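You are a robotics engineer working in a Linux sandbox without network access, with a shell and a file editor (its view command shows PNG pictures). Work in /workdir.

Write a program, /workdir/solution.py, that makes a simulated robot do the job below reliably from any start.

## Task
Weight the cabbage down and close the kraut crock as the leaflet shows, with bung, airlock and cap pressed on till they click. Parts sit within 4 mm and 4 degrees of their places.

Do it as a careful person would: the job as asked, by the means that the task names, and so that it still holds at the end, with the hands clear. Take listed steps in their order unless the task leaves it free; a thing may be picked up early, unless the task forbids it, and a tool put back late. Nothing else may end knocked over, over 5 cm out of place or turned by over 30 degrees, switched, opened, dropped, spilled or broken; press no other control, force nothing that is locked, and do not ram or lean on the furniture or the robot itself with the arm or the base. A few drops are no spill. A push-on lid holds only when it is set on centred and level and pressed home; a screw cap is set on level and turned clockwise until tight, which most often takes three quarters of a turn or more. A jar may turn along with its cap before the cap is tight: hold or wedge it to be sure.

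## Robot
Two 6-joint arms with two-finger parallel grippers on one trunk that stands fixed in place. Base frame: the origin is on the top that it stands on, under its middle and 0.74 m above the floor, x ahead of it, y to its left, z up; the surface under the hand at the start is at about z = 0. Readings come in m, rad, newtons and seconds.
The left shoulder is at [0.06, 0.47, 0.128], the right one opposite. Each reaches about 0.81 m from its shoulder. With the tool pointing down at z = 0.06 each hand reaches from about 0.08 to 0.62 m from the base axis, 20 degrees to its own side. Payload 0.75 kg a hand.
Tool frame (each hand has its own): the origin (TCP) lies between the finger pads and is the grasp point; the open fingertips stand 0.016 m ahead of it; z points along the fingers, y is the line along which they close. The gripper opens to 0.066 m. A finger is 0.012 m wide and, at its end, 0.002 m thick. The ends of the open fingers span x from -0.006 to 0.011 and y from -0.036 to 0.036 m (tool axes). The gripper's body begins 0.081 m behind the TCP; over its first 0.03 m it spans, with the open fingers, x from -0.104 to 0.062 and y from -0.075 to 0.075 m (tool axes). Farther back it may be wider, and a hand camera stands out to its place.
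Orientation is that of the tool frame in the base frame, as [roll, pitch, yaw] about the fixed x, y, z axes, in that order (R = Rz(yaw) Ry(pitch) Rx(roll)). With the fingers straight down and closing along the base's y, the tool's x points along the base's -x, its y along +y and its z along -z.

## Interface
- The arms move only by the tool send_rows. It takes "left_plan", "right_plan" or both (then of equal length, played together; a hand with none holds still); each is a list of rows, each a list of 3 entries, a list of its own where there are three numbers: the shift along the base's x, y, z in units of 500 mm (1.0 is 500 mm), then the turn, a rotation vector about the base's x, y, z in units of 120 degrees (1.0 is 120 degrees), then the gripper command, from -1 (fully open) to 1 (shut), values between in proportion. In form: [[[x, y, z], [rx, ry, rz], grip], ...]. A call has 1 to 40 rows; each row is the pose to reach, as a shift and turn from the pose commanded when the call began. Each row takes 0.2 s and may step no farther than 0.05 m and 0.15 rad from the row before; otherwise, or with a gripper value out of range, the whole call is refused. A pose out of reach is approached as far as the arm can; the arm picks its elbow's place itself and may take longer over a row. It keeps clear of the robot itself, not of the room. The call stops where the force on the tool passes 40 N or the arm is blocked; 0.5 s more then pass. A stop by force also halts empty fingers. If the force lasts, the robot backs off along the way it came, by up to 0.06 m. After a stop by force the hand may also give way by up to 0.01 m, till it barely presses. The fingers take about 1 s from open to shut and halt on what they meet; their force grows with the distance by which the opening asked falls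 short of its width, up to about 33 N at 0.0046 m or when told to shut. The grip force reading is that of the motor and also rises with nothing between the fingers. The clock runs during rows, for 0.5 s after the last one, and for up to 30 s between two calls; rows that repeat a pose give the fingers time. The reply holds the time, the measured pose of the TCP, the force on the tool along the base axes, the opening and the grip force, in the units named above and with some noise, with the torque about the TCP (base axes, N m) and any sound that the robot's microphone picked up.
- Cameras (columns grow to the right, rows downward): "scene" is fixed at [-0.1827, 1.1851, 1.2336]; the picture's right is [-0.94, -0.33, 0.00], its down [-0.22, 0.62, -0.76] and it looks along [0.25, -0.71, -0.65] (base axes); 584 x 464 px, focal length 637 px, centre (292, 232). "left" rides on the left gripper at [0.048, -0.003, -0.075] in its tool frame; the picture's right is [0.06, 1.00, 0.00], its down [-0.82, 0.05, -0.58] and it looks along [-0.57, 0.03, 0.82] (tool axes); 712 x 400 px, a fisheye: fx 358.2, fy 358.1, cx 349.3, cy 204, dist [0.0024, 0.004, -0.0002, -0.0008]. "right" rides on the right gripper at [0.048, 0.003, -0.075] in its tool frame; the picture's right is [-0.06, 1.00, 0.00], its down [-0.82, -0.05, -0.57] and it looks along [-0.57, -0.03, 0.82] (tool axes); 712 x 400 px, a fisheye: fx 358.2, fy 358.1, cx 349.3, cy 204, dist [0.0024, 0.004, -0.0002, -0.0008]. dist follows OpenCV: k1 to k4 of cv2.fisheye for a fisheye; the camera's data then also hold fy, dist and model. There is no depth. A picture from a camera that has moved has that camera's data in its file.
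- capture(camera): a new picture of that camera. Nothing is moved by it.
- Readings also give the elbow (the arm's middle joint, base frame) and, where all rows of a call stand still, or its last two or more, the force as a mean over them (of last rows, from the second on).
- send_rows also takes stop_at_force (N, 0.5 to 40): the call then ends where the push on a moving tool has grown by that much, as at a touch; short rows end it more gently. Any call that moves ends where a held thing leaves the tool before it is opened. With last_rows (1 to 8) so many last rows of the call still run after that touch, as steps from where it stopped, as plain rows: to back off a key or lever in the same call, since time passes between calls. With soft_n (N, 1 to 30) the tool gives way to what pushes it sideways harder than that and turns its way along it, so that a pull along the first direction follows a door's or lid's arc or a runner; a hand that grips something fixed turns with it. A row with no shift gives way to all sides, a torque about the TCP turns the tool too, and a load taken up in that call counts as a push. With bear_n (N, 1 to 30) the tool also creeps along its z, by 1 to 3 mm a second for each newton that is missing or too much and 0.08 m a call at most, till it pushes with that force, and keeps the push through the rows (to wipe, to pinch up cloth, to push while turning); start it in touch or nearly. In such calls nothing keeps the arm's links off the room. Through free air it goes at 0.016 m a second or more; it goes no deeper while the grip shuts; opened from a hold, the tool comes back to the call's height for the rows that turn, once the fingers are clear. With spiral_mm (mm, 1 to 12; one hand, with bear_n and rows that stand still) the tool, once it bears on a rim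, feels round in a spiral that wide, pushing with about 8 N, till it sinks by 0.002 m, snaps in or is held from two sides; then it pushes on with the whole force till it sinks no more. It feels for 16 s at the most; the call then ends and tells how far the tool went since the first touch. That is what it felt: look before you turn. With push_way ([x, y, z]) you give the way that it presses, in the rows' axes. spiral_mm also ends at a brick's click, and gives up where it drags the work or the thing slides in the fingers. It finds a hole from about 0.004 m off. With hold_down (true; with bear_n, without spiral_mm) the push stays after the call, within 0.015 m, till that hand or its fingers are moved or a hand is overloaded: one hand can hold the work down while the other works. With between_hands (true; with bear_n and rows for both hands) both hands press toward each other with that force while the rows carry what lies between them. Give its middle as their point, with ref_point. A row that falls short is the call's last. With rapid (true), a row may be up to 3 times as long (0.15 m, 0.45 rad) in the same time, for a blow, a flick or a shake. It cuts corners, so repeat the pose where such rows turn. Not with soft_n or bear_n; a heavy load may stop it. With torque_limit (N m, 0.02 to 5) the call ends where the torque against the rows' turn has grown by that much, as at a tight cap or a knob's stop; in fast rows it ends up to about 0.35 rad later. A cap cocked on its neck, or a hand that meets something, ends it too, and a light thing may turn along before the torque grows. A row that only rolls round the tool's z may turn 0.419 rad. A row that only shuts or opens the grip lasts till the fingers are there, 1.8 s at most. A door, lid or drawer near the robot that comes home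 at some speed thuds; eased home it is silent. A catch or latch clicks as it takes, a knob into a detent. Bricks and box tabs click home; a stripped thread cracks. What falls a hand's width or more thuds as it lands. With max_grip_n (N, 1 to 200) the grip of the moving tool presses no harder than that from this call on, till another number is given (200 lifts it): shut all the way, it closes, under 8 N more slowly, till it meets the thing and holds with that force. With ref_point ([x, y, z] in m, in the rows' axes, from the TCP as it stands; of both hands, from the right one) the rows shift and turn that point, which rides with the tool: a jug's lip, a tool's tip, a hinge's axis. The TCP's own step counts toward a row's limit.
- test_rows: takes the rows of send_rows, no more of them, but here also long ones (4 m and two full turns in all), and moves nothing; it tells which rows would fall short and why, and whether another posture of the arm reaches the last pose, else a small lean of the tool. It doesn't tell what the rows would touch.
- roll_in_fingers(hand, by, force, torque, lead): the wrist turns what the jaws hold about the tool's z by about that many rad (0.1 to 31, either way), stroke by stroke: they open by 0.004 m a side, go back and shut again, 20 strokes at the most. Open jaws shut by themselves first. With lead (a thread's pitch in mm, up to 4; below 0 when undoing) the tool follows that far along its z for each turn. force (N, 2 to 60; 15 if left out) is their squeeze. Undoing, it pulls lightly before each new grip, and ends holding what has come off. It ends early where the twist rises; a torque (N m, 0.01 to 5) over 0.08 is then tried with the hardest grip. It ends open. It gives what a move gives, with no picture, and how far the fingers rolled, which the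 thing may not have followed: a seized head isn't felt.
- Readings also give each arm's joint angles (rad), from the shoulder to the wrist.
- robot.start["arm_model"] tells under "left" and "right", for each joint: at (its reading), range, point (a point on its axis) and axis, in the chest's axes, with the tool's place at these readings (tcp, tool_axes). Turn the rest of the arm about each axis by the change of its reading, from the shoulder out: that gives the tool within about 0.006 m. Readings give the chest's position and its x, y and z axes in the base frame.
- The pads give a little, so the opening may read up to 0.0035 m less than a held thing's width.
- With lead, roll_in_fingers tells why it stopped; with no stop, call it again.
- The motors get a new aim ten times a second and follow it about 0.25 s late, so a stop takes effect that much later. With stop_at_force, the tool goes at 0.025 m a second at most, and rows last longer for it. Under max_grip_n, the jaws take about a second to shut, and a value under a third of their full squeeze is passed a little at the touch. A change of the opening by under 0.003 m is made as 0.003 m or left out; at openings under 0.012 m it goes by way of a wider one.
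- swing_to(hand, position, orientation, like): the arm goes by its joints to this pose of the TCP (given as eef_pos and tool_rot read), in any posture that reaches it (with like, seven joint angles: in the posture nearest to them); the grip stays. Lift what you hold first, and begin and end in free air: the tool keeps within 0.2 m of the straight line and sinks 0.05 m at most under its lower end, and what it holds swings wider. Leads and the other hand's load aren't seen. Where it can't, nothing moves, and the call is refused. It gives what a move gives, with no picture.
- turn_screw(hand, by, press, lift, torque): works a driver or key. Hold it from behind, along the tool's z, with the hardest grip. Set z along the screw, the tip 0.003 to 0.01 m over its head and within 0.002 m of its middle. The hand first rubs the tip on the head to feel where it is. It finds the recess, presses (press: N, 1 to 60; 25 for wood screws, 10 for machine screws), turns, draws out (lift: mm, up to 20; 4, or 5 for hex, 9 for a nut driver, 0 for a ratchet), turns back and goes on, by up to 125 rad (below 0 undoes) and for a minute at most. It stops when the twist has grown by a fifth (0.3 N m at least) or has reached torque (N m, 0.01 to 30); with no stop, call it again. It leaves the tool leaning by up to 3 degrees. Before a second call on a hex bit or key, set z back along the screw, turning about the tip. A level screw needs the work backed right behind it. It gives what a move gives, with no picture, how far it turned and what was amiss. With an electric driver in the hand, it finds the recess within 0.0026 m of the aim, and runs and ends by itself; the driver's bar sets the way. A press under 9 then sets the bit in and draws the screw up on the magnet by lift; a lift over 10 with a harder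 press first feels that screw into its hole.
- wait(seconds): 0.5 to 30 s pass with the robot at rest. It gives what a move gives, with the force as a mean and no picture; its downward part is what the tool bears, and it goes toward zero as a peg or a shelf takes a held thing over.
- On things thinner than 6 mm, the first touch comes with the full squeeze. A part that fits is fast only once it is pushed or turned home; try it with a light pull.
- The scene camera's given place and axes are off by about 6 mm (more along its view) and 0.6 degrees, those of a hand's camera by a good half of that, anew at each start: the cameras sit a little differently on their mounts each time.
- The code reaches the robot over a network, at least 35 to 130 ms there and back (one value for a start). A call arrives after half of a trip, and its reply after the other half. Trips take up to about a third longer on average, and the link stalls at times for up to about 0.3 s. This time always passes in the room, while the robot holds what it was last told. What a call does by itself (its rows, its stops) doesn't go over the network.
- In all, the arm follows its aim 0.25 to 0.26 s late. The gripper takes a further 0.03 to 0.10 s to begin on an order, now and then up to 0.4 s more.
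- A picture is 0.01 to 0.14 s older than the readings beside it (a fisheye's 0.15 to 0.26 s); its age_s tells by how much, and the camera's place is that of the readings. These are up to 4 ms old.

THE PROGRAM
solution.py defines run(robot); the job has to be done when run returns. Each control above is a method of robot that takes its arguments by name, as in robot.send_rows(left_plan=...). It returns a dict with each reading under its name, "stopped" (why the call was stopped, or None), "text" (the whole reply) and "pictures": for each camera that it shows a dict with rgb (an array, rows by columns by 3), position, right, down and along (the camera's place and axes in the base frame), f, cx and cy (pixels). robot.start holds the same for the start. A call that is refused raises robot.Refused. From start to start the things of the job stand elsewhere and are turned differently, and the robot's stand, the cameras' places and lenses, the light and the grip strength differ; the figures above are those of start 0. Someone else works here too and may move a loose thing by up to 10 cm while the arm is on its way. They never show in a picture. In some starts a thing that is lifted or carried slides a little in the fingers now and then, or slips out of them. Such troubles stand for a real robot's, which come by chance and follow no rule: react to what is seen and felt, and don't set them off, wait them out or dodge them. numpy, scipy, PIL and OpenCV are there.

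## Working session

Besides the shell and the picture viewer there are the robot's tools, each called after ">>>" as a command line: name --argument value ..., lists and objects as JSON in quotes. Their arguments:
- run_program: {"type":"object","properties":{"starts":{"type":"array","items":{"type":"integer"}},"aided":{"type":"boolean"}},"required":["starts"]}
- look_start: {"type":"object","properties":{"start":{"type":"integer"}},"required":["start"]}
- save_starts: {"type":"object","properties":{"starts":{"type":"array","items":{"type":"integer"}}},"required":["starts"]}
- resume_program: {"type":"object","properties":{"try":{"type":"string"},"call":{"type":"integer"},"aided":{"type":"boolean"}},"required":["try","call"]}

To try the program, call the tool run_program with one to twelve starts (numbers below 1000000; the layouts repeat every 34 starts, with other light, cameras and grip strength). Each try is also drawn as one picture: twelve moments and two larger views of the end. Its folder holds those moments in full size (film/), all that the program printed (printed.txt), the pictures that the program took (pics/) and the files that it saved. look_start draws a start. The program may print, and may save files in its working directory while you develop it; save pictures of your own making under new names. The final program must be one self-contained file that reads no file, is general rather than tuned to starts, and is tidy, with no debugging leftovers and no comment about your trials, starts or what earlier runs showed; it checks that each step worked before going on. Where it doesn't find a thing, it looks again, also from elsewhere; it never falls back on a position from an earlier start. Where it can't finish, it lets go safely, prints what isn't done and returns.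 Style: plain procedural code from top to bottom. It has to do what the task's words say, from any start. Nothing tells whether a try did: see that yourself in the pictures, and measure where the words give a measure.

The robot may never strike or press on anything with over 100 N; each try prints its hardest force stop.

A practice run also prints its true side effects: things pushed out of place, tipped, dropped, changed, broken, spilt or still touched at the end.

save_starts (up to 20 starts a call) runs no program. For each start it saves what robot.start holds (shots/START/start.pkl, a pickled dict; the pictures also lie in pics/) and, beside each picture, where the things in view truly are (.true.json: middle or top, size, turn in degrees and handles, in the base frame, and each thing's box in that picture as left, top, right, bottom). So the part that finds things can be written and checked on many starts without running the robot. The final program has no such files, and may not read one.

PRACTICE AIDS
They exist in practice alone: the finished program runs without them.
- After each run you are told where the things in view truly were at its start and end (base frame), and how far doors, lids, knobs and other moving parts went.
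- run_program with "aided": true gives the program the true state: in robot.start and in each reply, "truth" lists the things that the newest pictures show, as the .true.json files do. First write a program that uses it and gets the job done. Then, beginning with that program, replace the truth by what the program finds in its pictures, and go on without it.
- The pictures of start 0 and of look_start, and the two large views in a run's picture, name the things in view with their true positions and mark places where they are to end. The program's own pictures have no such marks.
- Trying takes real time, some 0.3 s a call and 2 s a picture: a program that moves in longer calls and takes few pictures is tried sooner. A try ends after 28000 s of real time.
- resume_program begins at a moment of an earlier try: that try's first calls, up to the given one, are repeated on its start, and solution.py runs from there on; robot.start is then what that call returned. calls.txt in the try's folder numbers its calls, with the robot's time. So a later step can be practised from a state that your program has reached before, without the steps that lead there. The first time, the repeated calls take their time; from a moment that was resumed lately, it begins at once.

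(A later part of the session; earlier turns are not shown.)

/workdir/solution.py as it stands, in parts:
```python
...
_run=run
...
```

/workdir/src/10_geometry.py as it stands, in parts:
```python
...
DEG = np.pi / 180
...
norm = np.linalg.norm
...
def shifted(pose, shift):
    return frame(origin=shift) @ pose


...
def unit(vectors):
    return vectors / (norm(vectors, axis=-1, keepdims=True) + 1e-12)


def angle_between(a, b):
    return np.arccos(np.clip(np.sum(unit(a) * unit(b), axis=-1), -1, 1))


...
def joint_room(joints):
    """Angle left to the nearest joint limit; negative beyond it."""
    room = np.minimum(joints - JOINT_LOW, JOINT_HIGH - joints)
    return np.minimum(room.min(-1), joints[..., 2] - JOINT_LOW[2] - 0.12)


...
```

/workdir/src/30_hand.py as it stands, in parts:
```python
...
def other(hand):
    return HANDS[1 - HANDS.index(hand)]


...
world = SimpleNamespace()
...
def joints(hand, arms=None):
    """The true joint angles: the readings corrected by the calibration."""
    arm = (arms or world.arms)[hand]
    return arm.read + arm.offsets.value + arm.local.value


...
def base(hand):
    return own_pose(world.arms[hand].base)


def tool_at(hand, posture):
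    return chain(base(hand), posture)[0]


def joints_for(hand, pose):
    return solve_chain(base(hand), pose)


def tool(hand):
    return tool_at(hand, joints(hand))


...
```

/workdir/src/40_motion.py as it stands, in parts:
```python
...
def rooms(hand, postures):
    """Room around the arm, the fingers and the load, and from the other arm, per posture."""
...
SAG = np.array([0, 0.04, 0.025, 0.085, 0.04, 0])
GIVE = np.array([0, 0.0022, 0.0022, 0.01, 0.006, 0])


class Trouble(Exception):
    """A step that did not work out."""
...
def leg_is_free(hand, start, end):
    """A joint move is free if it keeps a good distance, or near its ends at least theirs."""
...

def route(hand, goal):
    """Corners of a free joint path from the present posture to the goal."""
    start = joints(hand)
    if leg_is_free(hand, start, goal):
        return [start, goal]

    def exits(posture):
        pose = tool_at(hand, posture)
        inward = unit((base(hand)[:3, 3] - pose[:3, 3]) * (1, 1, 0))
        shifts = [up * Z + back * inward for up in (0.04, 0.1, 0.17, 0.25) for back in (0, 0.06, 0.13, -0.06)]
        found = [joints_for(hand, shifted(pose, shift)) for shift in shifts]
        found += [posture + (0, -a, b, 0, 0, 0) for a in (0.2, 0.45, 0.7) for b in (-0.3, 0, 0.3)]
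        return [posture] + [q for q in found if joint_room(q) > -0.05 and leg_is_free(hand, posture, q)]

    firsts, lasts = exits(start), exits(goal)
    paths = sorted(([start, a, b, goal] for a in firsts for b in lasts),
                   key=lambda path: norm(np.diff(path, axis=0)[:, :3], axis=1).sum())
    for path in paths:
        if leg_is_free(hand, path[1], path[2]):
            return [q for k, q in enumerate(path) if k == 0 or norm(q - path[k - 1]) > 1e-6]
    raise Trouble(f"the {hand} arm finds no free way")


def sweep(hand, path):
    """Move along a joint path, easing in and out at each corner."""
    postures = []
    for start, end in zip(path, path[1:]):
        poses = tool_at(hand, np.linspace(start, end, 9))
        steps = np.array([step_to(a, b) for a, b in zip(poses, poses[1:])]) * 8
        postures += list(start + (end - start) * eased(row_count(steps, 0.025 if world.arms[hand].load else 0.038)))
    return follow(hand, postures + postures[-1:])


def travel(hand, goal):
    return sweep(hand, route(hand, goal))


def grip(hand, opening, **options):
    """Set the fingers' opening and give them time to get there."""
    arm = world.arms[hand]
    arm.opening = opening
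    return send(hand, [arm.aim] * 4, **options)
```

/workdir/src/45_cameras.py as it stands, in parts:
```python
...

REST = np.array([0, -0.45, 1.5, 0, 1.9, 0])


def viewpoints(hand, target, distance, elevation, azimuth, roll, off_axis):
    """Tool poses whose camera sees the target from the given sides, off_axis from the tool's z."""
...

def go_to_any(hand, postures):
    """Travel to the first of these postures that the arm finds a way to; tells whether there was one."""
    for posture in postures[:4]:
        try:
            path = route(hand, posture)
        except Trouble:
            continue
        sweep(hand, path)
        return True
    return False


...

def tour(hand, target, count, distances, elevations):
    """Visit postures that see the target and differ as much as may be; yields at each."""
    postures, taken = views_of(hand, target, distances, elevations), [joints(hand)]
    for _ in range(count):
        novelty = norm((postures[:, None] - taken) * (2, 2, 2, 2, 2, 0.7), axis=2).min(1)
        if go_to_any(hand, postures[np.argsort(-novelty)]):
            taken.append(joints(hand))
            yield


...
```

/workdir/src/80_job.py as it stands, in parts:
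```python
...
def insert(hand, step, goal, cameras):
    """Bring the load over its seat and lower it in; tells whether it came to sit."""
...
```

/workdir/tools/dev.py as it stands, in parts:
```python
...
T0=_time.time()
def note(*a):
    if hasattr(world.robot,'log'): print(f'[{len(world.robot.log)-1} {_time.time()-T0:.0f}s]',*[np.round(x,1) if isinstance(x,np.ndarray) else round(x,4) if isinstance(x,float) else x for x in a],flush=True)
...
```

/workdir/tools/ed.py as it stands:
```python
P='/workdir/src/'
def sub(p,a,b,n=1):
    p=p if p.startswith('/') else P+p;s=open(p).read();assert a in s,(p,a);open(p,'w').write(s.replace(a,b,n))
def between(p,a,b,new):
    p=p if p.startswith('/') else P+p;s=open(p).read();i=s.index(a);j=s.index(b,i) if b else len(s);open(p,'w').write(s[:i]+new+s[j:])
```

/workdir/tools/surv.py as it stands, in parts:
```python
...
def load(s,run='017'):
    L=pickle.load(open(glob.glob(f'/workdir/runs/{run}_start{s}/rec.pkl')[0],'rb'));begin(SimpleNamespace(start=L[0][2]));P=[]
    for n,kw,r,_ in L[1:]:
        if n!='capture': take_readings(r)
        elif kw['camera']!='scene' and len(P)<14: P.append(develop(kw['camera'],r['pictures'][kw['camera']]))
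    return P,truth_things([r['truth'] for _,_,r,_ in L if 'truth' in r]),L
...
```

```bash
cd /workdir; cat src/70_handling.py src/80_job.py; cat tools/dev.py exp/full.py tools/rep.py tools/build.py tools/ed.py
```

```text
# ---------------------------------------------------------------- picking and placing

# How a part sits in the fingers, in the tool's axes: as it was gripped, or after sliding.
FIRM = spread((0.0007, 0.0004, 0.0007), (1, 1, 1.5))
SLID = spread((0.003, 0.0005, 0.004), (2.5, 8, 4))


def resite(thing, pose, prior):
    """Start afresh on where a thing stands; what earlier sightings taught about the arms is kept."""
    thing.site = site(pose, prior)


def site_in_hand(hand, pose, prior):
    pivot = inv(twist(np.eye(3), pose[:3, 3])) @ twist(np.eye(3), 0.01 * Z)
    return site(pose, pivot @ prior @ pivot.T, hand)


def is_holding(hand):
    arm = world.arms[hand]
    width = HOLDS[arm.load.kind][0]
    if arm.squeeze < 5:
        grip(hand, 0)
    return arm.squeeze > 5 and 0.45 * width < arm.width < width + 0.005


def check_hold(hand):
    if not is_holding(hand):
        raise Trouble(f"the {world.arms[hand].load.name} is not in the fingers")


def gauge(hand, cameras, *beside):
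    """Measure how the load sits in the fingers; it counts as having slid only if that fits clearly better."""
    thing, pictures = world.arms[hand].load, [look(camera) for camera in cameras]
    seen = [fixed for fixed in beside if [accept(sight(picture, fixed)) for picture in pictures].count(True)]
    before, trials = own_pose(thing.site), []
    for prior, handicap in ((FIRM, 0), (SLID, 0.05)):
        thing.site = site_in_hand(hand, before, prior)
        trials.append((rehearse(thing, pictures)[0].mean() - handicap, thing.site))
    thing.site = max(trials, key=lambda trial: trial[0])[1]
    seen += [thing] * any([accept(sight(picture, thing)) for picture in pictures])
    calibrate()
    note('    gauge', cameras, [round(t[0], 2) for t in trials], thing.site.value * 1e3, [t.name for t in seen])
    compare(world.robot, thing.name)
    return seen


def approach(plan):
    world.arms[plan.hand].opening = OPEN
    travel(plan.hand, joints_for(plan.hand, plan.pick @ frame(origin=-APPROACH * Z)))


def pick(plan, thing):
    """From the approach pose, make sure of the thing, pinch it and lift it; tells whether it was there."""
    hand, arm = plan.hand, world.arms[plan.hand]
    if thing.name not in observe(hand, thing):
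        return False
    goal = pose_of(thing) @ plan.grip
    way = goal @ frame(origin=-np.linspace(0, 0.02, 5)[:, None] * Z)
    gap = max((GAP, 0.0035, 0.002, 0.001), key=lambda gap: min(finger_room(way, thing, gap).min(), 0.002) + 0.5 * gap)
    arm.opening = HOLDS[thing.kind][0] + 2 * gap
    for back in (0.025, 0.01, 0):
        glide(hand, goal @ frame(origin=-back * Z))
    settle(hand, goal)
    # The closing fingers bring the part to their middle.
    held = inv(tool(hand)) @ pose_of(thing)
    lift = hover_height(thing, pose_of(thing))
    thing.site, arm.load = site_in_hand(hand, shifted(held, -(held @ plan.grip)[1, 3] * Y), FIRM), thing
    grip(hand, 0)
    note('gripped', thing.name, arm.width, arm.squeeze, step_to(goal, tool(hand)) * 1e3)
    check_hold(hand)
    glide(hand, shifted(tool(hand), max(lift, 0.03) * Z))
    check_hold(hand)
    return True


def align(thing, goal, lift):
    """The tool pose that brings the held thing to this height over the goal."""
    return shifted(goal, lift * Z) @ inv(own_pose(thing.site))


def best_goal(hand, goals):
    """Of these goal poses, the one that the load gets to best as it is held."""
    thing = world.arms[hand].load
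    costs = strain(hand, align(thing, goals, 0), hover_height(thing, goals[0]) * Z, thing, GAP / 2)
    if not np.isfinite(costs.min()):
        raise Trouble(f"the {thing.name} can't be set down as it is held")
    return goals[costs.argmin()]


def lower(hand, goal, force, past):
    """Lower the load in short steps until it clicks, bears with this force or is that far past the goal."""
    arm, push, clicks = world.arms[hand], 0, world.clicks
    height = step_to(goal, pose_of(arm.load))[2]
    while height > 0.001 - past and push < force + 12 and world.clicks == clicks:
        aim = max(height - 0.004, -past) if force < 10 else height - 0.0025
        reply = follow(hand, [joints_for(hand, align(arm.load, goal, aim))] * 2, push or None)
        before, height = height, step_to(goal, pose_of(arm.load))[2]
        note('      lower', push, step_to(goal, pose_of(arm.load)) * 1e3, arm.force, arm.width, reply.get('heard'))
        check_hold(hand)
        if before - height > 0.001:
            push = max(push - 2, 0)
        elif push and arm.force[2] > (force if height < 0.006 else 10):
            break
        else:
            push += 3
    return height


def let_go(hand, lift):
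    """Open the fingers and draw them off upward."""
    arm = world.arms[hand]
    thing = arm.load
    glide(hand, tool(hand), push=0)
    resite(thing, pose_of(thing), spread(0.002, 2))
    arm.load = None
    grip(hand, min(HOLDS[thing.kind][0] + 1.6 * GAP, OPEN))
    glide(hand, shifted(tool(hand), max(lift, 0.03) * Z))
    grip(hand, OPEN)


def set_down(hand, goal):
    """Put the load on the table and measure how it came to rest."""
    thing = world.arms[hand].load
    travel(hand, joints_for(hand, align(thing, goal, 0.03)))
    check_hold(hand)
    gauge(hand, [hand])
    settle(hand, align(thing, goal, 0.008), 0.002)
    lower(hand, goal, 6, 0.006)
    let_go(hand, 0.04)
    resite(thing, goal, spread((0.003, 0.003, 0.0005), (1, 1, 4)))
    if observe(hand, thing).count(thing.name) + study(hand, 1, thing) < 2:
        lose(thing)


def lose(thing):
    """Forget where a thing is, but for a hint."""
    world.lost[thing.name] = pose_of(thing)[:3, 3]
    del world.things[thing.name]


# ---------------------------------------------------------------- the job

def step_of(name, support, height, drop=0.0, clicks=False):
    return SimpleNamespace(name=name, support=support, height=height, drop=drop, clicks=clicks)


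# The leaflet's steps: each part, what it sits on and how high, and from how far over its seat it is let go.
STEPS = [step_of("follower", "crock", 0.070),
         step_of("weight 1", "follower", 0.007),
         step_of("weight 2", "follower", 0.007),
         step_of("gasket", "crock", 0.122, drop=0.015),
         step_of("lid", "crock", 0.1193),
         step_of("bung", "lid", 0.0225, clicks=True),
         step_of("airlock", "bung", 0.0057, clicks=True),
         step_of("float", "airlock", 0.042, drop=0.024),
         step_of("cap", "airlock", 0.072, clicks=True)]
# The plainest things come first: finding them calibrates the arms for the rest.
SOUGHT = ["follower", "lid", "gasket", "cap", "weight 1", "weight 2", "crock", "float", "block", "cabbage 1", "cabbage 2",
          "tamper", "salt box", "leaflet", "rest", "bung", "airlock"]
REST_HEIGHT = 0.016


def wake():
    """Raise both arms and find how each camera sits on its hand."""
    for hand in HANDS:
        resume(hand)
        sweep(hand, [joints(hand), np.r_[joints(hand)[0], REST[1:]], REST])
        fingers = SimpleNamespace(kind="fingers", shape=fingers_shape(world.arms[hand].width),
                                  site=site(np.eye(4), spread(0.0001, 0.05), hand))
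        accept(sight(look(hand), fingers))


def floors_of(name):
    return [0, REST_HEIGHT] if name == "gasket" else [0]


def survey():
    """Find the parts and whatever may be in the way."""
    pictures, spots = [], {}
    for count in (7, 3, 3):
        for hand in HANDS:
            scan(hand, pictures, count)
        for name in SOUGHT:
            if name not in world.things:
                spots[name] = find(name, pictures, floors_of(name)[-1])
        if not any(spots.values()):
            break
    world.headroom = 0
    for name in ["crock"] + [step.name for step in STEPS]:
        if name not in world.things:
            search(name, spots[name], pictures, floors_of(name))
    for hand in HANDS:
        rest(other(hand))
        study(hand, 4, world.things["crock"])


def seat_of(step):
    """The part's place; the second weight lies opposite the first."""
    seat = frame(origin=pose_of(world.things[step.support])[:3, 3] + step.height * Z)
    if step.name == "weight 2":
        seat[:3, :3] = turn(Z, np.pi + np.arctan2(*pose_of(world.things["weight 1"])[1::-1, 0]))
    return seat


def seats_of(step):
    """The poses in which the part may be let go."""
    seats = shifted(seat_of(step), step.drop * Z) @ SPINS
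    if step.name == "weight 1":
        costs = [np.minimum([plan.cost for plan in best_plans(weight, seats)], placing_costs(weight, seats) + 20)
                 for weight in (world.things["weight 1"], world.things["weight 2"])]
        return seats[[np.argmin(costs[0] + np.roll(costs[1], len(seats) // 2))]]
    return seats[:1] if step.name == "weight 2" else seats


def best_plans(thing, goals):
    return [min(pair, key=lambda plan: plan.cost) for pair in zip(*(plans_for(hand, thing, goals) for hand in HANDS))]


def placing_costs(thing, goals):
    """What it costs to set the thing at each goal, if it could be gripped at will."""
    grips, costs = grips_of(thing)
    lift = hover_height(thing, goals[0]) * Z
    return np.min([(costs + strain(hand, goals[:, None] @ grips, lift, thing, GAP / 2)).min(1) for hand in HANDS], 0)


def free_poses(thing, count):
    """Some poses in which the thing may rest on a clear stretch of the table."""
    spots = DICE.uniform((0.12, -0.45, 0), (0.5, 0.45, 0), (600, 3))
    ring = arc(thing.shape.extent, 0.02, 12)[:, :3]
    room = room_around(spots[:, None] + np.vstack([ring, ring * (0.4, 0.4, 1)]), skip=[thing]).min(1)
    spots = spots[np.argsort(-room, kind="stable")[:max(np.sum(room > 0.015), 5)]]
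    poses = np.array(resting_poses(thing.kind, 0))
    poses = SPINS[DICE.integers(len(SPINS), size=count)] @ poses[DICE.integers(len(poses), size=count)]
    return shifted(poses, spots[DICE.integers(len(spots), size=count)])


def relay_plan(thing, seats, limit):
    """A way to lay the thing elsewhere on the table, from where it can be brought to its seat."""
    firsts = sorted(best_plans(thing, free_poses(thing, 300)), key=lambda plan: plan.cost)
    here, best = thing.site, None
    for first in firsts[:40]:
        if first.cost < limit:
            thing.site = SimpleNamespace(anchor=first.goal, value=np.zeros(6), holder=None)
            total = first.cost + min(plan.cost for plan in best_plans(thing, seats[::2]))
            if total < limit:
                limit, best = total, first
    thing.site = here
    return best


def choose_plan(thing, seats):
    """The best move for the thing, and whether this only lays it ready for another grip."""
    plan = min(best_plans(thing, seats), key=lambda plan: plan.cost)
    relay = relay_plan(thing, seats, plan.cost - 3) if plan.cost > 16 else None
    note('==', thing.name, plan.cost, relay and relay.cost)
    if not np.isfinite((relay or plan).cost):
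        raise Trouble(f"no way to grip the {thing.name} is free")
    return relay or plan, relay is not None


def make_way(plan, thing):
    """The worker's postures for this plan; the other arm gets out of their way."""
    lift = hover_height(thing, plan.goal) * Z
    poses = [plan.pick, plan.pick @ frame(origin=-APPROACH * Z), plan.place, shifted(plan.place, lift)]
    postures, idle = list(joints_for(plan.hand, np.array(poses))), other(plan.hand)
    if not is_free(idle, joints(idle)[None], postures)[0]:
        rest(idle)
    return postures


def insert(hand, step, goal, cameras):
    """Bring the load over its seat and lower it in; tells whether it came to sit."""
    thing, support = world.arms[hand].load, world.things[step.support]
    gauge(hand, [hand])
    goal = best_goal(hand, goal[None] if thing.kind == "weight" else goal @ SPINS)
    lift = hover_height(thing, goal)
    travel(hand, joints_for(hand, align(thing, goal, lift + 0.005)))
    for attempt in range(3):
        check_hold(hand)
        glide(hand, align(thing, goal, lift))
        if not any(seen is not thing for seen in gauge(hand, cameras, *{support.name: support, "crock": world.things["crock"]}.values())):
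            lose(world.things["crock"])
            raise Trouble("the crock is not where it was")
        seat, clicks = shifted(seat_of(step), step.drop * Z), world.clicks
        goal = seat if step.name == "weight 2" else frame(goal[:3, :3], seat[:3, 3])
        settle(hand, align(thing, goal, lift - 0.007))
        note('aligned', step_to(goal, pose_of(thing)) * 1e3)
        height = lower(hand, goal, 33 if step.clicks else 8, 0 if step.drop else 0.01)
        if world.clicks > clicks if step.clicks else height < 0.004:
            let_go(hand, lift)
            return shifted(goal, -step.drop * Z)
    raise Trouble(f"the {thing.name} doesn't go home")


def is_seated(step, goal, cameras):
    """Look whether the part sits in its place; if it can't be seen there, it counts as lost."""
    thing = world.things[step.name]
    resite(thing, goal, spread(0.0005, 0.5) if step.clicks else spread(0.002, 2.5))
    wanted = thing, world.things[step.support]
    seen = sum(thing.name in observe(camera, *wanted) for camera in cameras)
    for hand in cameras[::-1]:
        if seen < 2:
            rest(other(hand))
            seen += study(hand, 2, *wanted)
    miss, tilt = step_to(seat_of(step), pose_of(thing)), angle_between(pose_of(thing)[:3, 2], Z)
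    note('seated?', step.name, seen, miss[:3] * 1e3, tilt / DEG)
    compare(world.robot, thing.name)
    if not seen:
        lose(thing)
    return seen and norm(miss[:3]) < 0.0035 and (tilt < 3.5 * DEG or step.name == "float")


def attempt(step):
    """One go at a step; tells whether the part now sits in its place."""
    thing = world.things[step.name]
    plan, relay = choose_plan(thing, seats_of(step))
    hand, postures = plan.hand, make_way(plan, thing)
    note('  ', hand, 'lean', angle_between(plan.pick[:3, 2], -Z) / DEG, angle_between(plan.place[:3, 2], -Z) / DEG, postures[0], postures[2])
    approach(plan)
    elevations = (45, 60) if step.height < 0.1 and thing.kind in ("follower", "weight") else (15, 35)
    watched = not relay and watch(other(hand), plan.goal[:3, 3] + 0.02 * Z, elevations, postures)
    if not pick(plan, thing):
        lose(thing)
        raise Trouble(f"the {thing.name} is not where it was")
    if relay:
        set_down(hand, plan.goal)
        return False
    cameras = [other(hand)] * watched + [hand]
    return is_seated(step, insert(hand, step, plan.goal, cameras), cameras)


def free_hands():
    """Put down what a hand still holds, and bring both arms to rest."""
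    for hand in sorted(HANDS, key=lambda hand: world.arms[hand].load is not None):
        arm = world.arms[hand]
        if arm.load and not is_holding(hand):
            lose(arm.load)
            arm.load = None
        if arm.load:
            glide(hand, shifted(tool(hand), hover_height(arm.load, pose_of(arm.load)) * Z))
            gauge(hand, [hand])
            set_down(hand, best_goal(hand, free_poses(arm.load, 1500)))
        arm.opening = OPEN
        rest(hand)


def find_lost():
    for name in list(world.lost):
        search(name, [world.lost[name] * (1, 1, 0)], [], floors_of(name))
        del world.lost[name]


def install(step):
    troubled = False
    for _ in range(8):
        try:
            if troubled:
                free_hands()
            find_lost()
            troubled = False
            if attempt(step):
                return
        except Trouble as trouble:
            print(f"{step.name}: {trouble}")
            troubled = True
    raise Trouble(f"the {step.name} could not be put in its place")


def run(robot):
    begin(robot)
    undone = list(STEPS)
    try:
        wake()
        survey()
        while undone:
            install(undone[0])
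            undone.pop(0)
    except (Trouble, robot.Refused) as trouble:
        print(f"Stopped: {trouble}. Not done: {', '.join(step.name for step in undone)}.")
    try:
        free_hands()
    except (Trouble, robot.Refused) as trouble:
        print(f"The arms are not at rest: {trouble}.")
"""dev helpers appended to the sources"""
import pickle,os
KIND={'kraut crock':'crock','wooden follower':'follower','half weight':'weight','rubber gasket':'gasket','crock lid':'lid','rubber bung':'bung','red float':'float','airlock cap':'cap','airlock':'airlock','drying block':'block','pickling salt box':'salt box','kraut tamper':'tamper','cabbage':'cabbage','leaflet':'leaflet','ring rest':'rest'}
def truth_pose(t):
    k=KIND[t['name']];c=np.array(t['centre']);R=turn(Z,t['yaw']*DEG)
    if k=='airlock' and t['tilt']>45:
        z=-R[:,0];return frame(np.array([np.cross(Z,z),Z,z]).T,c-z*0.041)
    if k=='weight': return frame(R,[*(c-R@[0,0.030,0])[:2],t['foot_top_z'][0]])
    return frame(R,[c[0],c[1],t['foot_top_z'][0]])
def truth_things(lists):
    seen={}
    for L in lists:
        for t in L:
            if t['name'] in KIND: seen[(t['name'],tuple(np.round(t['centre'],2)))]=t
    out={}
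    for t in seen.values():
        k=KIND[t['name']];T=truth_pose(t)
        if any(kk==k and norm(TT[:3,3]-T[:3,3])<0.02 for kk,TT in out.values()): continue
        n=k if k not in('weight','cabbage') else k+str(1+sum(kk==k for kk,_ in out.values()));out[n]=(k,T)
    return out
class Rec:
    def __init__(s,robot): s.r=robot;s.start=robot.start;s.Refused=robot.Refused;s.log=[('start',{},robot.start,None)]
    def __getattr__(s,n):
        def f(**kw):
            r=getattr(s.r,n)(**kw);s.log.append((n,kw,r,{h:(getattr(a,'aim',None),a.offsets.value.copy()) for h,a in world.arms.items()}));return r
        return f
    def save(s): pickle.dump(s.log,open('rec.pkl','wb'))
import time as _time
T0=_time.time()
def note(*a):
    if hasattr(world.robot,'log'): print(f'[{len(world.robot.log)-1} {_time.time()-T0:.0f}s]',*[np.round(x,1) if isinstance(x,np.ndarray) else round(x,4) if isinstance(x,float) else x for x in a],flush=True)
np.set_printoptions(suppress=True,linewidth=200)
def truth_now(robot,kinds=None):
    r=[r for _,_,r,_ in robot.log if 'truth' in r][-1];return r['truth']
def aided_survey(robot):
    tr=[robot.start['truth']]
    for h,s in(('left',1),('right',-1)):
        resume(h);q=joints(h).copy();q[1:]=REST[1:];sweep(h,[joints(h),q]);tr.append(robot.capture(camera=h)['truth'])
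        sweep(h,[joints(h),REST]);p=look(h);tr.append(truth_now(robot))
        f=SimpleNamespace(name='fingers',kind='fingers',shape=fingers_shape(world.arms[h].width),site=site(np.eye(4),spread(1e-4,0.05),h))
        print('fingers',accept(sight(p,f)))
    tr.append(robot.capture(camera='scene')['truth'])
    for h,s in(('left',-1),('right',1)):
        sweep(h,[joints(h),REST+(s*0.8,0,0,0,-0.3,0)]);tr.append(robot.capture(camera=h)['truth']);sweep(h,[joints(h),REST])
    for n,(k,T) in truth_things(tr).items():
        add_thing(n,k,T,spread([.003,.003,.0003],[.1,.1,1]) if k!='airlock' else spread([.003,.003,.0005],[1,1,2]))
    T=world.things
    if 'rest' not in T: add_thing('rest','rest',frame(pose_of(T['gasket'])[:3,:3],pose_of(T['gasket'])[:3,3]*(1,1,0)))
    print(list(world.things))
_accept=accept
def accept(s):
    g=_accept(s)
    if s is not None and VERB[0]: print('      ',s.hand,[t.name for t in world.things.values() if t.site is s.site],f'q{s.quality:.2f} s{s.surprise:.0f} v{s.share:.2f}',g)
    return g
VERB=[0]
def compare(robot,name):
    if not any('truth' in r for _,_,r,_ in robot.log[-3:]): return
    t=world.things[name];P=pose_of(t);c=[x for x in truth_now(robot) if KIND.get(x['name'])==t.kind]
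    if c:
        x=min(c,key=lambda x:norm(np.array(x['centre'])-P[:3,3]));print('   TRUTH',name,x['centre'],x['foot_top_z'],'tilt',x['tilt'],'yaw',x['yaw'],'| est',np.round(P[:3,3]*1e3,1),'tilt',round(angle_between(P[:3,2],Z)/DEG,1))

_follow=follow;TRACK=[0]
def follow(hand,postures,push=None):
    a=tool(hand);r=_follow(hand,postures,push);arm=world.arms[hand]
    if TRACK[0]:
        G=tool_at(hand,postures[-1]);note('         trk',hand[0],len(postures),'move',step_to(a,G)[:3]*1e3,'miss',step_to(G,tool(hand))*1e3,'q',(joints(hand)-postures[-1])*1e3,'bias',arm.bias*1e3,'F',arm.force)
    return r

def aided_refind(robot,t):
    for h in HANDS:
        tr=[x for x in robot.capture(camera=h)['truth'] if KIND.get(x['name'])==t.kind]
        if tr:
            x=min(tr,key=lambda x:norm(np.array(x['centre'])-pose_of(t)[:3,3]));print('REFOUND',x);resite(t,truth_pose(x),spread(.002,1));return
_run=run
def run(robot):
    robot=Rec(robot)
    try: _run(robot)
    finally: robot.save()
import sys,glob,re,pickle
# compact report of runs: python tools/rep.py 019 [start]
for d in sorted(glob.glob(f'/workdir/runs/{sys.argv[1]}_start{sys.argv[2] if len(sys.argv)>2 else "*"}'),key=lambda d:int(d.split('start')[1])):
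    s=int(d.split('start')[1]);L=open(d+'/printed.txt').read().split('\n');o=[];tm=''
    for l in L:
        m=re.match(r'\[(\d+) (\d+)s\] (.*)',l)
        if m:
            tm=m.group(2);x=m.group(3)
            if x.startswith('=='):
                w=x.split();o.append('| '+''.join(w[1:-2])[:3]+w[-3][-1]*(w[-3] in'12')+f':{float(w[-2]):.0f}'+('R' if w[-1]!='None' else ''))
            if x.startswith('seated?'):
                v=[float(a) for a in re.search(r'\[(.*)\]',x).group(1).split()];o.append(f'({(v[0]**2+v[1]**2)**.5:.1f},{v[2]:.1f},{float(x.split()[-1]):.1f}°)')
        elif l and not l.startswith('   '): o.append(f'<<{l[:130]}>>'.replace('the commanded pose is now the measured one','').replace('was stopped: stopped in ',''))
    print(f'{s}(L{s%34},{tm}s)',' '.join(o))
import glob,sys
src=''.join(open(f).read() for f in sorted(glob.glob('/workdir/src/*.py')))
if len(sys.argv)>1: src+='\n\n'+open('/workdir/tools/dev.py').read()+'\n'+open(sys.argv[1]).read()
open('/workdir/solution.py','w').write(src)
P='/workdir/src/'
def sub(p,a,b,n=1):
    p=p if p.startswith('/') else P+p;s=open(p).read();assert a in s,(p,a);open(p,'w').write(s.replace(a,b,n))
def between(p,a,b,new):
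    p=p if p.startswith('/') else P+p;s=open(p).read();i=s.index(a);j=s.index(b,i) if b else len(s);open(p,'w').write(s[:i]+new+s[j:])
```

```bash
cd /workdir; python tools/rep.py 020; ls runs/020_start165 runs/020_start165/film; tail -30 runs/020_start165/printed.txt | cut -c1-200; du -sh runs; df -h /workdir | tail -1
```

```text
138(L2,843s) | fol:2 (0.3,-0.6,0.0°) | wei1:3 (0.7,0.0,1.5°) | wei2:3 (0.9,-1.1,2.0°) | gas:3 (0.4,0.1,0.1°) | lid:2 (0.2,0.3,0.4°) | bun:4 (0.1,0.3,0.2°) | air:5 (0.0,0.3,0.2°) | flo:3 (1.2,0.3,0.2°) | cap:4 (0.3,0.4,0.3°)
142(L6,860s) | fol:2 (0.3,-0.3,0.2°) | wei1:2 (0.6,-0.7,0.4°) | wei2:3 (0.8,-0.3,1.5°) | gas:3 (0.6,0.1,0.2°) | lid:2 (0.9,0.5,0.6°) | bun:4 (0.3,-0.3,0.1°) | air:6 (0.2,0.2,0.3°) | flo:4 (0.4,0.9,0.4°) | cap:5 (0.2,0.5,0.3°)
145(L9,874s) | fol:2 (0.7,-0.6,0.1°) | wei1:3 <<weight 1: the weight 1 is not where it was>> | wei1:4 (0.8,-0.3,0.6°) | wei2:3 (0.7,-0.7,0.9°) | gas:3 (0.6,-0.0,0.1°) | lid:2 (0.3,0.2,0.7°) | bun:4 (0.4,-0.2,0.2°) | air:4 (0.5,0.0,0.1°) | flo:3 (1.6,0.3,0.4°) | cap:4 (0.5,0.2,0.4°)
155(L19,842s) | fol:2 (0.4,-0.6,0.1°) | wei1:3 (1.8,0.7,1.7°) | wei2:3 (0.4,-0.8,0.5°) | gas:3 (1.0,-0.0,0.1°) | lid:2 (0.1,0.2,0.4°) | bun:3 (0.2,0.1,0.1°) | air:11 (0.4,0.2,0.3°) | flo:3 (0.4,0.4,0.2°) | cap:5 (0.5,0.2,0.2°)
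165(L29,889s) | fol:2 (0.6,-0.3,0.1°) | wei1:3 <<weight 1: the left arm row 6 (left hand): the held thing left the tool; the commanded pose is now the meas>> | wei1:3 <<weight 1: the weight 1 is not where it was>> | wei1:3 (0.2,-0.8,0.3°) | wei2:5 <<weight 2: the left arm row 5 (left hand): the held thing left the tool; the commanded pose is now the meas>> | wei2:5 (0.9,-0.2,1.1°) | gas:3 (0.6,0.1,0.2°) | lid:2 (1.1,0.3,0.8°) | bun:5 (0.2,-0.3,0.2°) | air:8 (0.2,0.1,0.1°) | flo:3 <<float: the right arm finds no free way>> <<float: the right arm finds no free way>> <<float: the right arm finds no free way>> <<float: the right arm finds no free way>> <<float: the right arm finds no free way>> <<float: the right arm finds no free way>> <<float: the right arm finds no free way>> <<float: the right arm finds no free way>> <<Stopped: the float could not be put in its place. Not done: float, cap.>> <<The arms are not at rest: the right arm finds no free way.>>
166(L30,892s) | fol:2 (0.7,-0.6,0.1°) | wei1:3 (0.6,-0.2,1.3°) | wei2:3 (0.4,-0.8,0.4°) | gas:3 (0.4,0.0,0.1°) | lid:2 (0.4,0.3,0.6°) | bun:infR | bun:5 (0.1,-0.1,0.1°) | air:7 (0.2,-0.1,0.2°) | flo:3 (0.1,0.4,0.3°) | cap:4 (0.2,0.2,0.1°)
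runs/020_start165:
calls.txt
film
film.png
pics
printed.txt
rec.pkl
solution.py

runs/020_start165/film:
00_0s.png
01_27s.png
02_53s.png
03_118s.png
04_165s.png
05_227s.png
06_289s.png
07_358s.png
08_467s.png
09_618s.png
10_764s.png
11_944s.png
[379 845s]       lower 1 [-0.3 -0.1 14.3 -0.6  1.  -0.5] [0.5 2.3 3.8] 0.033 None
[380 847s]       lower 0 [-0.3  0.1 12.1 -0.8  0.8  0.5] [0.7 1.7 2.8] 0.033 None
[381 848s]       lower 0 [-0.2 -0.1  9.5 -1.4  1.7  0.5] [-0.3 -0.6  3.7] 0.033 None
[382 849s]       lower 0 [-0.2 -0.3  6.1 -1.8  1.3  0.5] [-2.1  0.4  3.5] 0.033 None
[383 851s]       lower 0 [-0.2 -0.1  3.6 -1.5  0.3  0.5] [0.1 0.6 3.9] 0.033 None
[384 853s]       lower 0 [ 0.  -0.2  1.5 -0.3  0.   0.5] [0.1 0.  4. ] 0.033 None
[385 856s]       lower 0 [-0.  -0.1  1.4  5.3  1.2 -1.2] [-0.2  1.2  6.7] 0.033 None
[386 858s]       lower 3 [ 0.1  0.   1.4 10.9 -0.2 -2.1] [1.9 0.8 7.6] 0.033 None
[387 862s]       lower 6 [ 0.1  0.   1.4 11.7  0.6 -3. ] [-1.8 -0.8 10.1] 0.033 None
[388 864s]       lower 9 [ 0.1  0.   1.3 11.9  0.8 -2. ] [-4.3 -2.  12.4] 0.033 None
[389 867s]       lower 12 [ 0.2  0.1  1.3 12.3  1.3 -1. ] [-5.8 -5.9 14.2] 0.033 None
[390 870s]       lower 15 [ 0.2  0.   1.2 11.5  1.8 -1. ] [-2.2 -4.1 16.3] 0.033 None
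[391 872s]       lower 18 [ 0.3 -0.   1.2 10.5  2.3 -1. ] [-1.5 -3.8 18.9] 0.033 None
[392 875s]       lower 21 [ 0.2 -0.   1.1 10.7  2.4 -1. ] [-1.3 -3.3 20.5] 0.033 None
[393 877s]       lower 24 [ 0.2  0.   1.   8.4 -1.4  3.8] [-6.  -5.7 21.4] 0.033 None
[394 880s]       lower 27 [-0.1 -0.1  0.1  6.3  2.2  1.8] [ 5.3  0.6 24.6] 0.033 snap
[400 888s] seated? airlock 2 [-0.1 -0.2  0.1] 0.0502
   TRUTH airlock [0.271, -0.05, 0.189] [0.148, 0.23] tilt 0 yaw -72.0 | est [273.4 -48.4 147.8] tilt 0.1
[400 889s] == float 2.9426 None
[400 889s]    right lean 15.0164 15.0 [ 0.3  0.1  2.1 -0.3  1.   2.1] [ 1.1  0.2  1.2 -0.   1.4  0.1]
float: the right arm finds no free way
float: the right arm finds no free way
float: the right arm finds no free way
float: the right arm finds no free way
float: the right arm finds no free way
float: the right arm finds no free way
float: the right arm finds no free way
float: the right arm finds no free way
Stopped: the float could not be put in its place. Not done: float, cap.
The arms are not at rest: the right arm finds no free way.
2.4G	runs
/dev/vda        252G  3.9G   78G   5% /
```

View /workdir/start0/pics/000_scene.png

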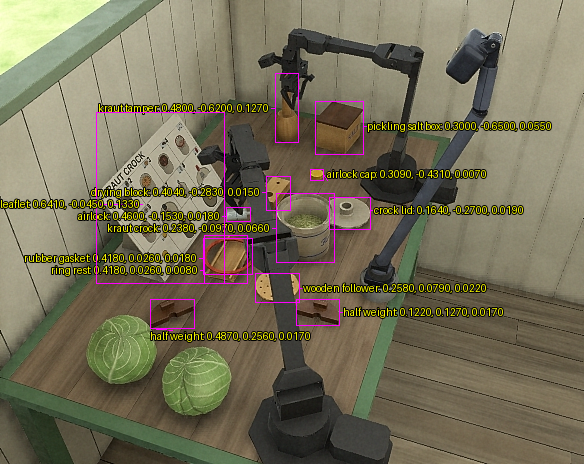

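```bash
cd /workdir; cat > tools/again.py <<'E'
# replay a recorded run with its own solution.py; saves the world at the end / at a call:  python tools/again.py 020_start165 [call]
import sys,pickle,os
d='/workdir/runs/'+sys.argv[1];stop=int(sys.argv[2]) if len(sys.argv)>2 else 10**9
os.makedirs('/tmp/again',exist_ok=True);os.chdir('/tmp/again')
exec(open(d+'/solution.py').read())
L=pickle.load(open(d+'/rec.pkl','rb'))
class End(BaseException): pass
class Replay:
    class Refused(Exception): pass
    def __init__(s): s.i=1;s.start=L[0][2]
    def __getattr__(s,n):
        if n=='log': raise AttributeError(n)
        def f(**kw):
            if s.i>=min(len(L),stop+1): raise End
            name,kw0,r,_=L[s.i];assert name==n,(s.i,name,n);s.i+=1;return r
        return f
compare=lambda *a:None
try: _run(Replay())
except End: pass
w=dict(vars(world));w.pop('robot');pickle.dump(w,open(d+'/world_end.pkl','wb'))
E
export OMP_NUM_THREADS=1 OPENBLAS_NUM_THREADS=1; time python tools/again.py 020_start165 2>&1 | tail -5 | cut -c1-200; cat tools/lib.py
```

```text
float: the right arm finds no free way
float: the right arm finds no free way
float: the right arm finds no free way
Stopped: the float could not be put in its place. Not done: float, cap.
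The arms are not at rest: the right arm finds no free way.
import glob
for _f in sorted(glob.glob('/workdir/src/*.py'))+['/workdir/tools/dev.py','/workdir/tools/models.py']: exec(compile(open(_f).read(),_f,'exec'))
np.set_printoptions(suppress=True,linewidth=170,precision=2)
real	1m59.831s
user	1m59.121s
sys	0m0.812s
```

```bash
cd /workdir; export OMP_NUM_THREADS=1 OPENBLAS_NUM_THREADS=1; cat > /tmp/t.py <<'E'
exec(open('/workdir/tools/lib.py').read())
vars(world).update(pickle.load(open('/workdir/runs/020_start165/world_end.pkl','rb')));world.robot=None
h='right';q=joints(h);print(q,joint_room(q),rooms(h,q[None])*1e3);T=tool(h);print(T)
print(joints('left'),tool('left')[:3,3])
for nm,sh in [('up',Z),('back',-T[:3,2]),('both',unit(Z-T[:3,2]))]:
  for d in (.01,.02,.04,.06,.1):
    g=joints_for(h,shifted(T,sh*d));print(nm,d,g,round(joint_room(g),2),rooms(h,g[None])*1e3,leg_is_free(h,q,g))
print(rooms(h,REST[None]))
E
python /tmp/t.py
```

```text
[0.65 0.35 1.87 1.67 1.48 0.91] 0.6175579498703039 [[  8.46  15.8   -9.37 453.32]]
[[ 0.01  0.87 -0.5   0.28]
 [-0.03  0.5   0.86 -0.06]
 [ 1.    0.    0.03  0.21]
 [ 0.    0.    0.    1.  ]]
[ 0.   -0.45  1.5  -0.    1.9  -0.  ] [0.28 0.47 0.38]
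up 0.01 [0.65 0.33 1.86 1.67 1.48 0.93] 0.62 [[  8.45  15.88  -8.72 450.15]] True
up 0.02 [0.65 0.31 1.85 1.66 1.48 0.96] 0.62 [[  8.69  15.87   1.28 447.16]] True
up 0.04 [0.65 0.27 1.83 1.66 1.47 1.02] 0.63 [[ 15.62  22.86  21.28 439.86]] False
up 0.06 [0.65 0.24 1.8  1.65 1.47 1.08] 0.63 [[ 28.98  37.38  41.28 431.7 ]] False
up 0.1 [0.65 0.19 1.73 1.64 1.46 1.2 ] 0.64 [[ 64.55  71.97  81.28 417.48]] False
back 0.01 [0.63 0.34 1.88 1.65 1.5  0.9 ] 0.6 [[ 18.43  15.37   0.62 461.83]] True
back 0.02 [0.6  0.34 1.88 1.64 1.52 0.9 ] 0.58 [[ 28.41  17.4   10.62 470.4 ]] True
back 0.04 [0.55 0.34 1.89 1.61 1.56 0.9 ] 0.54 [[ 48.37  28.2   30.61 487.68]] True
back 0.06 [0.5  0.34 1.89 1.58 1.6  0.9 ] 0.5 [[ 54.83  43.81  50.6  505.14]] True
back 0.1 [0.4  0.35 1.88 1.52 1.68 0.9 ] 0.42 [[ 53.59  77.1   82.15 540.55]] False
both 0.01 [0.63 0.33 1.87 1.66 1.5  0.93] 0.6 [[ 15.61  15.3   -2.2  457.16]] True
both 0.02 [0.62 0.31 1.87 1.64 1.51 0.95] 0.59 [[ 22.77  15.91   4.98 461.16]] True
both 0.04 [0.58 0.28 1.86 1.62 1.54 0.99] 0.56 [[ 38.19  22.72  21.38 468.67]] False
both 0.06 [0.54 0.26 1.84 1.6  1.56 1.03] 0.54 [[ 55.53  37.56  40.82 475.  ]] False
both 0.1 [0.47 0.22 1.8  1.57 1.63 1.11] 0.47 [[156.47  73.51  80.53 489.62]] False
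[[0.14 0.16 0.22 0.76]]
```

```bash
cd /workdir; export OMP_NUM_THREADS=1 OPENBLAS_NUM_THREADS=1; cat > /tmp/e.py <<'E'
exec(open('/workdir/tools/ed.py').read())
between('40_motion.py','def route(hand, goal):','def sweep(','''def exits(hand, posture):
    """Postures one free leg away: upward, back along the fingers, or with the arm drawn in."""
    pose = tool_at(hand, posture)
    inward = unit((base(hand)[:3, 3] - pose[:3, 3]) * (1, 1, 0))
    shifts = [up * Z + back * inward for up in (0.04, 0.1, 0.17, 0.25) for back in (0, 0.06, 0.13, -0.06)]
    shifts += [up * Z - back * pose[:3, 2] for up in (0, 0.03) for back in (0.02, 0.05)] + [0.02 * Z]
    found = [joints_for(hand, shifted(pose, shift)) for shift in shifts]
    found += [posture + (0, -a, b, 0, 0, 0) for a in (0.2, 0.45, 0.7) for b in (-0.3, 0, 0.3)]
    return [q for q in found if joint_room(q) > -0.05 and leg_is_free(hand, posture, q)]


def route(hand, goal):
    """Corners of a free joint path to the goal, grown from both ends toward the open; None if there is none."""
    head, tail = [joints(hand)], [goal]
    if leg_is_free(hand, head[0], goal):
        return head + tail
    for _ in range(3):
        firsts, lasts = [head[-1]] + exits(hand, head[-1]), [tail[0]] + exits(hand, tail[0])
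        for a, b in sorted(((a, b) for a in firsts for b in lasts),
                           key=lambda pair: norm(np.diff([head[-1], *pair, tail[0]], axis=0)[:, :3], axis=1).sum()):
            if leg_is_free(hand, a, b):
                path = head + [a, b] + tail
                return [q for k, q in enumerate(path) if k == 0 or norm(q - path[k - 1]) > 1e-6]
        head.append(firsts[np.minimum(rooms(hand, np.array(firsts)), 0.15).sum(1).argmax()])
        tail.insert(0, lasts[np.minimum(rooms(hand, np.array(lasts)), 0.15).sum(1).argmax()])
    return None


''')
between('40_motion.py','def travel(hand, goal):','def grip(','''def is_at_rest(hand):
    return np.abs(joints(hand) - REST).max() < 0.1


def travel(hand, goal):
    """Move to a posture; if need be, the other arm makes way."""
    path = route(hand, goal)
    if not path and not is_at_rest(other(hand)):
        retreat = route(other(hand), REST)
        if retreat:
            sweep(other(hand), retreat)
            path = route(hand, goal)
    if not path:
        raise Trouble(f"the {hand} arm finds no free way")
    sweep(hand, path)


def rest(hand):
    if not is_at_rest(hand):
        travel(hand, REST)


''')
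sub('40_motion.py','''GIVE = np.array([0, 0.0022, 0.0022, 0.01, 0.006, 0])
''','''GIVE = np.array([0, 0.0022, 0.0022, 0.01, 0.006, 0])
REST = np.array([0, -0.45, 1.5, 0, 1.9, 0])
''')
sub('45_cameras.py','''REST = np.array([0, -0.45, 1.5, 0, 1.9, 0])


''','')
between('45_cameras.py','def go_to_any','def tour','''def go_to_any(hand, postures):
    """Travel to the first of these postures that the arm finds a way to; tells whether there was one."""
    for posture in postures[:4]:
        path = route(hand, posture)
        if path:
            sweep(hand, path)
            return True
    return False


''')
sub('/workdir/tools/dev.py','''print(f'[{len(world.robot.log)-1} {_time.time()-T0:.0f}s]',*[np.round(x,1) if isinstance(x,np.ndarray) else round(x,4) if isinstance(x,float) else x for x in a],flush=True)''',
'''_print(f'[{len(world.robot.log)-1} {_time.time()-T0:.0f}s]',*[np.round(x,1) if isinstance(x,np.ndarray) else round(x,4) if isinstance(x,float) else x for x in a],flush=True,file=open('log.txt','a'))
_print=print
def print(*a,**k):
    _print(*a,**k)
    if hasattr(getattr(world,'robot',None),'log'):
        _print(*a,file=open('log.txt','a'),flush=True)
        w=dict(vars(world));w.pop('robot');pickle.dump(w,open(f'world_{len(world.robot.log)-1}.pkl','wb'))''')
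sub('/workdir/tools/dev.py',"print('   TRUTH',name,x['centre'],x['foot_top_z'],'tilt',x['tilt'],'yaw',x['yaw'],'| est',np.round(P[:3,3]*1e3,1),'tilt',round(angle_between(P[:3,2],Z)/DEG,1))","note('   TRUTH',name,x['centre'],x['foot_top_z'],'tilt',x['tilt'],'yaw',x['yaw'],'| est',np.round(P[:3,3]*1e3,1),'tilt',round(angle_between(P[:3,2],Z)/DEG,1))")
sub('/workdir/tools/rep.py',"L=open(d+'/printed.txt').read()","L=open(d+'/log.txt' if os.path.exists(d+'/log.txt') else d+'/printed.txt').read()")
sub('/workdir/tools/rep.py',"import sys,","import os,sys,")
E
python /tmp/e.py
cat > /tmp/t.py <<'E'
exec(open('/workdir/tools/lib.py').read())
vars(world).update(pickle.load(open('/workdir/runs/020_start165/world_end.pkl','rb')));world.robot=None
t=_time.time();print(np.array(route('right',REST)),_time.time()-t)
L=pickle.load(open('/workdir/runs/020_start165/rec.pkl','rb'))
import collections
print(collections.Counter((n,len(r.get('pictures',{}))) for n,kw,r,_ in L))
for i,(n,kw,r,_) in enumerate(L):
    if r.get('stopped') or r.get('heard'): print(i,r['time'],r.get('stopped'),r.get('heard'),np.round(r['left_eef_pos'],3),len(kw.get('left_plan',[])))
print([k for k in L[5][2]])
E
python /tmp/t.py
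```

```text
[[ 0.65  0.35  1.87  1.67  1.48  0.91]
 [ 0.53  0.28  1.86  1.59  1.58  0.99]
 [ 0.   -0.45  1.5   0.    1.9   0.  ]] 0.4131181240081787
Counter({('send_rows', 0): 308, ('capture', 1): 89, ('swing_to', 0): 4, ('start', 3): 1})
139 363.0 stopped in row 6 (left hand): the held thing left the tool; the commanded pose is now the measured one None [0.39 0.32 0.08] 33
215 597.0 stopped in row 5 (left hand): the held thing left the tool; the commanded pose is now the measured one None [0.2  0.39 0.07] 5
354 867.4 None snap [0.3  0.06 0.17] 0
394 928.9 None snap [0.3  0.06 0.17] 0
['stopped', 'text', 'time', 'left_eef_pos', 'left_tool_rot', 'left_contact_force', 'left_mean force', 'left_torque', 'left_width', 'left_grasp_force', 'left_joint angles', 'left_elbow', 'right_eef_pos', 'right_tool_rot', 'right_contact_force', 'right_mean force', 'right_torque', 'right_width', 'right_grasp_force', 'right_joint angles', 'right_elbow', "right joints allow a turn about the tool's z of", 'chest position', 'chest axes', 'truth', 'pictures']
```

```bash
cd /workdir; export OMP_NUM_THREADS=1 OPENBLAS_NUM_THREADS=1; cat > tools/events.py <<'E'
# python tools/events.py 020_start165 : truth changes of things lying low (moves, drops), stops
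import sys,pickle,numpy as np
for d in sys.argv[1:]:
    L=pickle.load(open(f'/workdir/runs/{d}/rec.pkl','rb'));known={};print('##',d)
    for i,(n,kw,r,_) in enumerate(L):
        if r.get('stopped'): print(i,r['time'],'STOP',r['stopped'][:70],[np.round(r[h+'_eef_pos'],3).tolist() for h in('left','right') if h+'_plan' in kw])
        if n not in('capture','start'): continue
        for t in r.get('truth',[]):
            c=np.array(t['centre']);K=known.setdefault(t['name'],[]);n0=2 if t['name'] in('half weight','cabbage') else 1
            if any(np.linalg.norm(c-k)<0.004 for k in K): continue
            if len(K)>=n0 and t['foot_top_z'][0]<0.02: print(i,'NEW',t['name'],c,'tilt',t['tilt'],'yaw',t['yaw'],'| was',[k.tolist() for k in K[:n0]])
            if t['foot_top_z'][0]<0.02: K.append(c)
E
ls runs/*/rec.pkl | tail -12; python tools/events.py 018_start103 020_start145 020_start165 020_start166 020_start138
```

```text
runs/017_start90/rec.pkl
runs/017_start93/rec.pkl
runs/017_start97/rec.pkl
runs/017_start98/rec.pkl
runs/018_start103/rec.pkl
runs/019_start106/rec.pkl
runs/020_start138/rec.pkl
runs/020_start142/rec.pkl
runs/020_start145/rec.pkl
runs/020_start155/rec.pkl
runs/020_start165/rec.pkl
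runs/020_start166/rec.pkl
## 018_start103
139 NEW half weight [0.535 0.338 0.036] tilt 1 yaw -77.0 | was [[0.197, 0.338, 0.017], [0.539, 0.337, 0.017]]
140 357.2 STOP stopped in row 4 (left hand): the held thing left the tool; the comman [[0.537, 0.341, 0.092]]
146 NEW half weight [0.536 0.34  0.017] tilt 0 yaw -77.0 | was [[0.197, 0.338, 0.017], [0.539, 0.337, 0.017]]
## 020_start145
103 NEW half weight [0.369 0.453 0.017] tilt 0 yaw 173.0 | was [[0.222, 0.371, 0.017], [0.438, 0.381, 0.017]]
## 020_start165
139 363.0 STOP stopped in row 6 (left hand): the held thing left the tool; the comman [[0.386, 0.32, 0.082]]
145 NEW half weight [0.378 0.342 0.017] tilt 0 yaw 30.0 | was [[0.379, 0.356, 0.017], [0.202, 0.39, 0.017]]
157 NEW half weight [0.428 0.307 0.017] tilt 0 yaw 29.0 | was [[0.379, 0.356, 0.017], [0.202, 0.39, 0.017]]
215 597.0 STOP stopped in row 5 (left hand): the held thing left the tool; the comman [[0.2, 0.392, 0.069]]
331 NEW rubber bung [ 0.371 -0.323  0.041] tilt 69 yaw -115.0 | was [[0.371, -0.324, 0.014]]
## 020_start166
169 NEW half weight [0.299 0.294 0.036] tilt 0 yaw 171.0 | was [[0.301, 0.292, 0.017], [0.456, 0.338, 0.017]]
280 NEW rubber bung [ 0.247 -0.272  0.015] tilt 90 yaw 60.0 | was [[0.483, -0.152, 0.014]]
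## 020_start138
118 NEW half weight [0.531 0.373 0.036] tilt 1 yaw -164.0 | was [[0.237, 0.324, 0.017], [0.534, 0.372, 0.017]]
264 NEW rubber bung [0.477 0.029 0.034] tilt 1 yaw -78.0 | was [[0.477, 0.027, 0.014]]
```

```bash
cd /workdir; cat tools/mem.sh; python tools/build.py exp/full.py; setsid nohup sh -c 'while true; do echo $(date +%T) $(free -m | awk "/Mem/{print \$3,\$7}") $(pgrep -c python); sleep 20; done' > /tmp/mem.log 2>&1 < /dev/null & sleep 1; cat /tmp/mem.log
```

```text
while true; do echo $(date +%T) $(free -m | awk '/Mem/{print $3}') $(ps -eo rss,cmd --sort=-rss | awk 'NR>1 && NR<14 && $1>100000{printf "%d ",$1/1024}'); sleep 20; done >> /tmp/mem.log
bash: line 123: setsid: command not found
```

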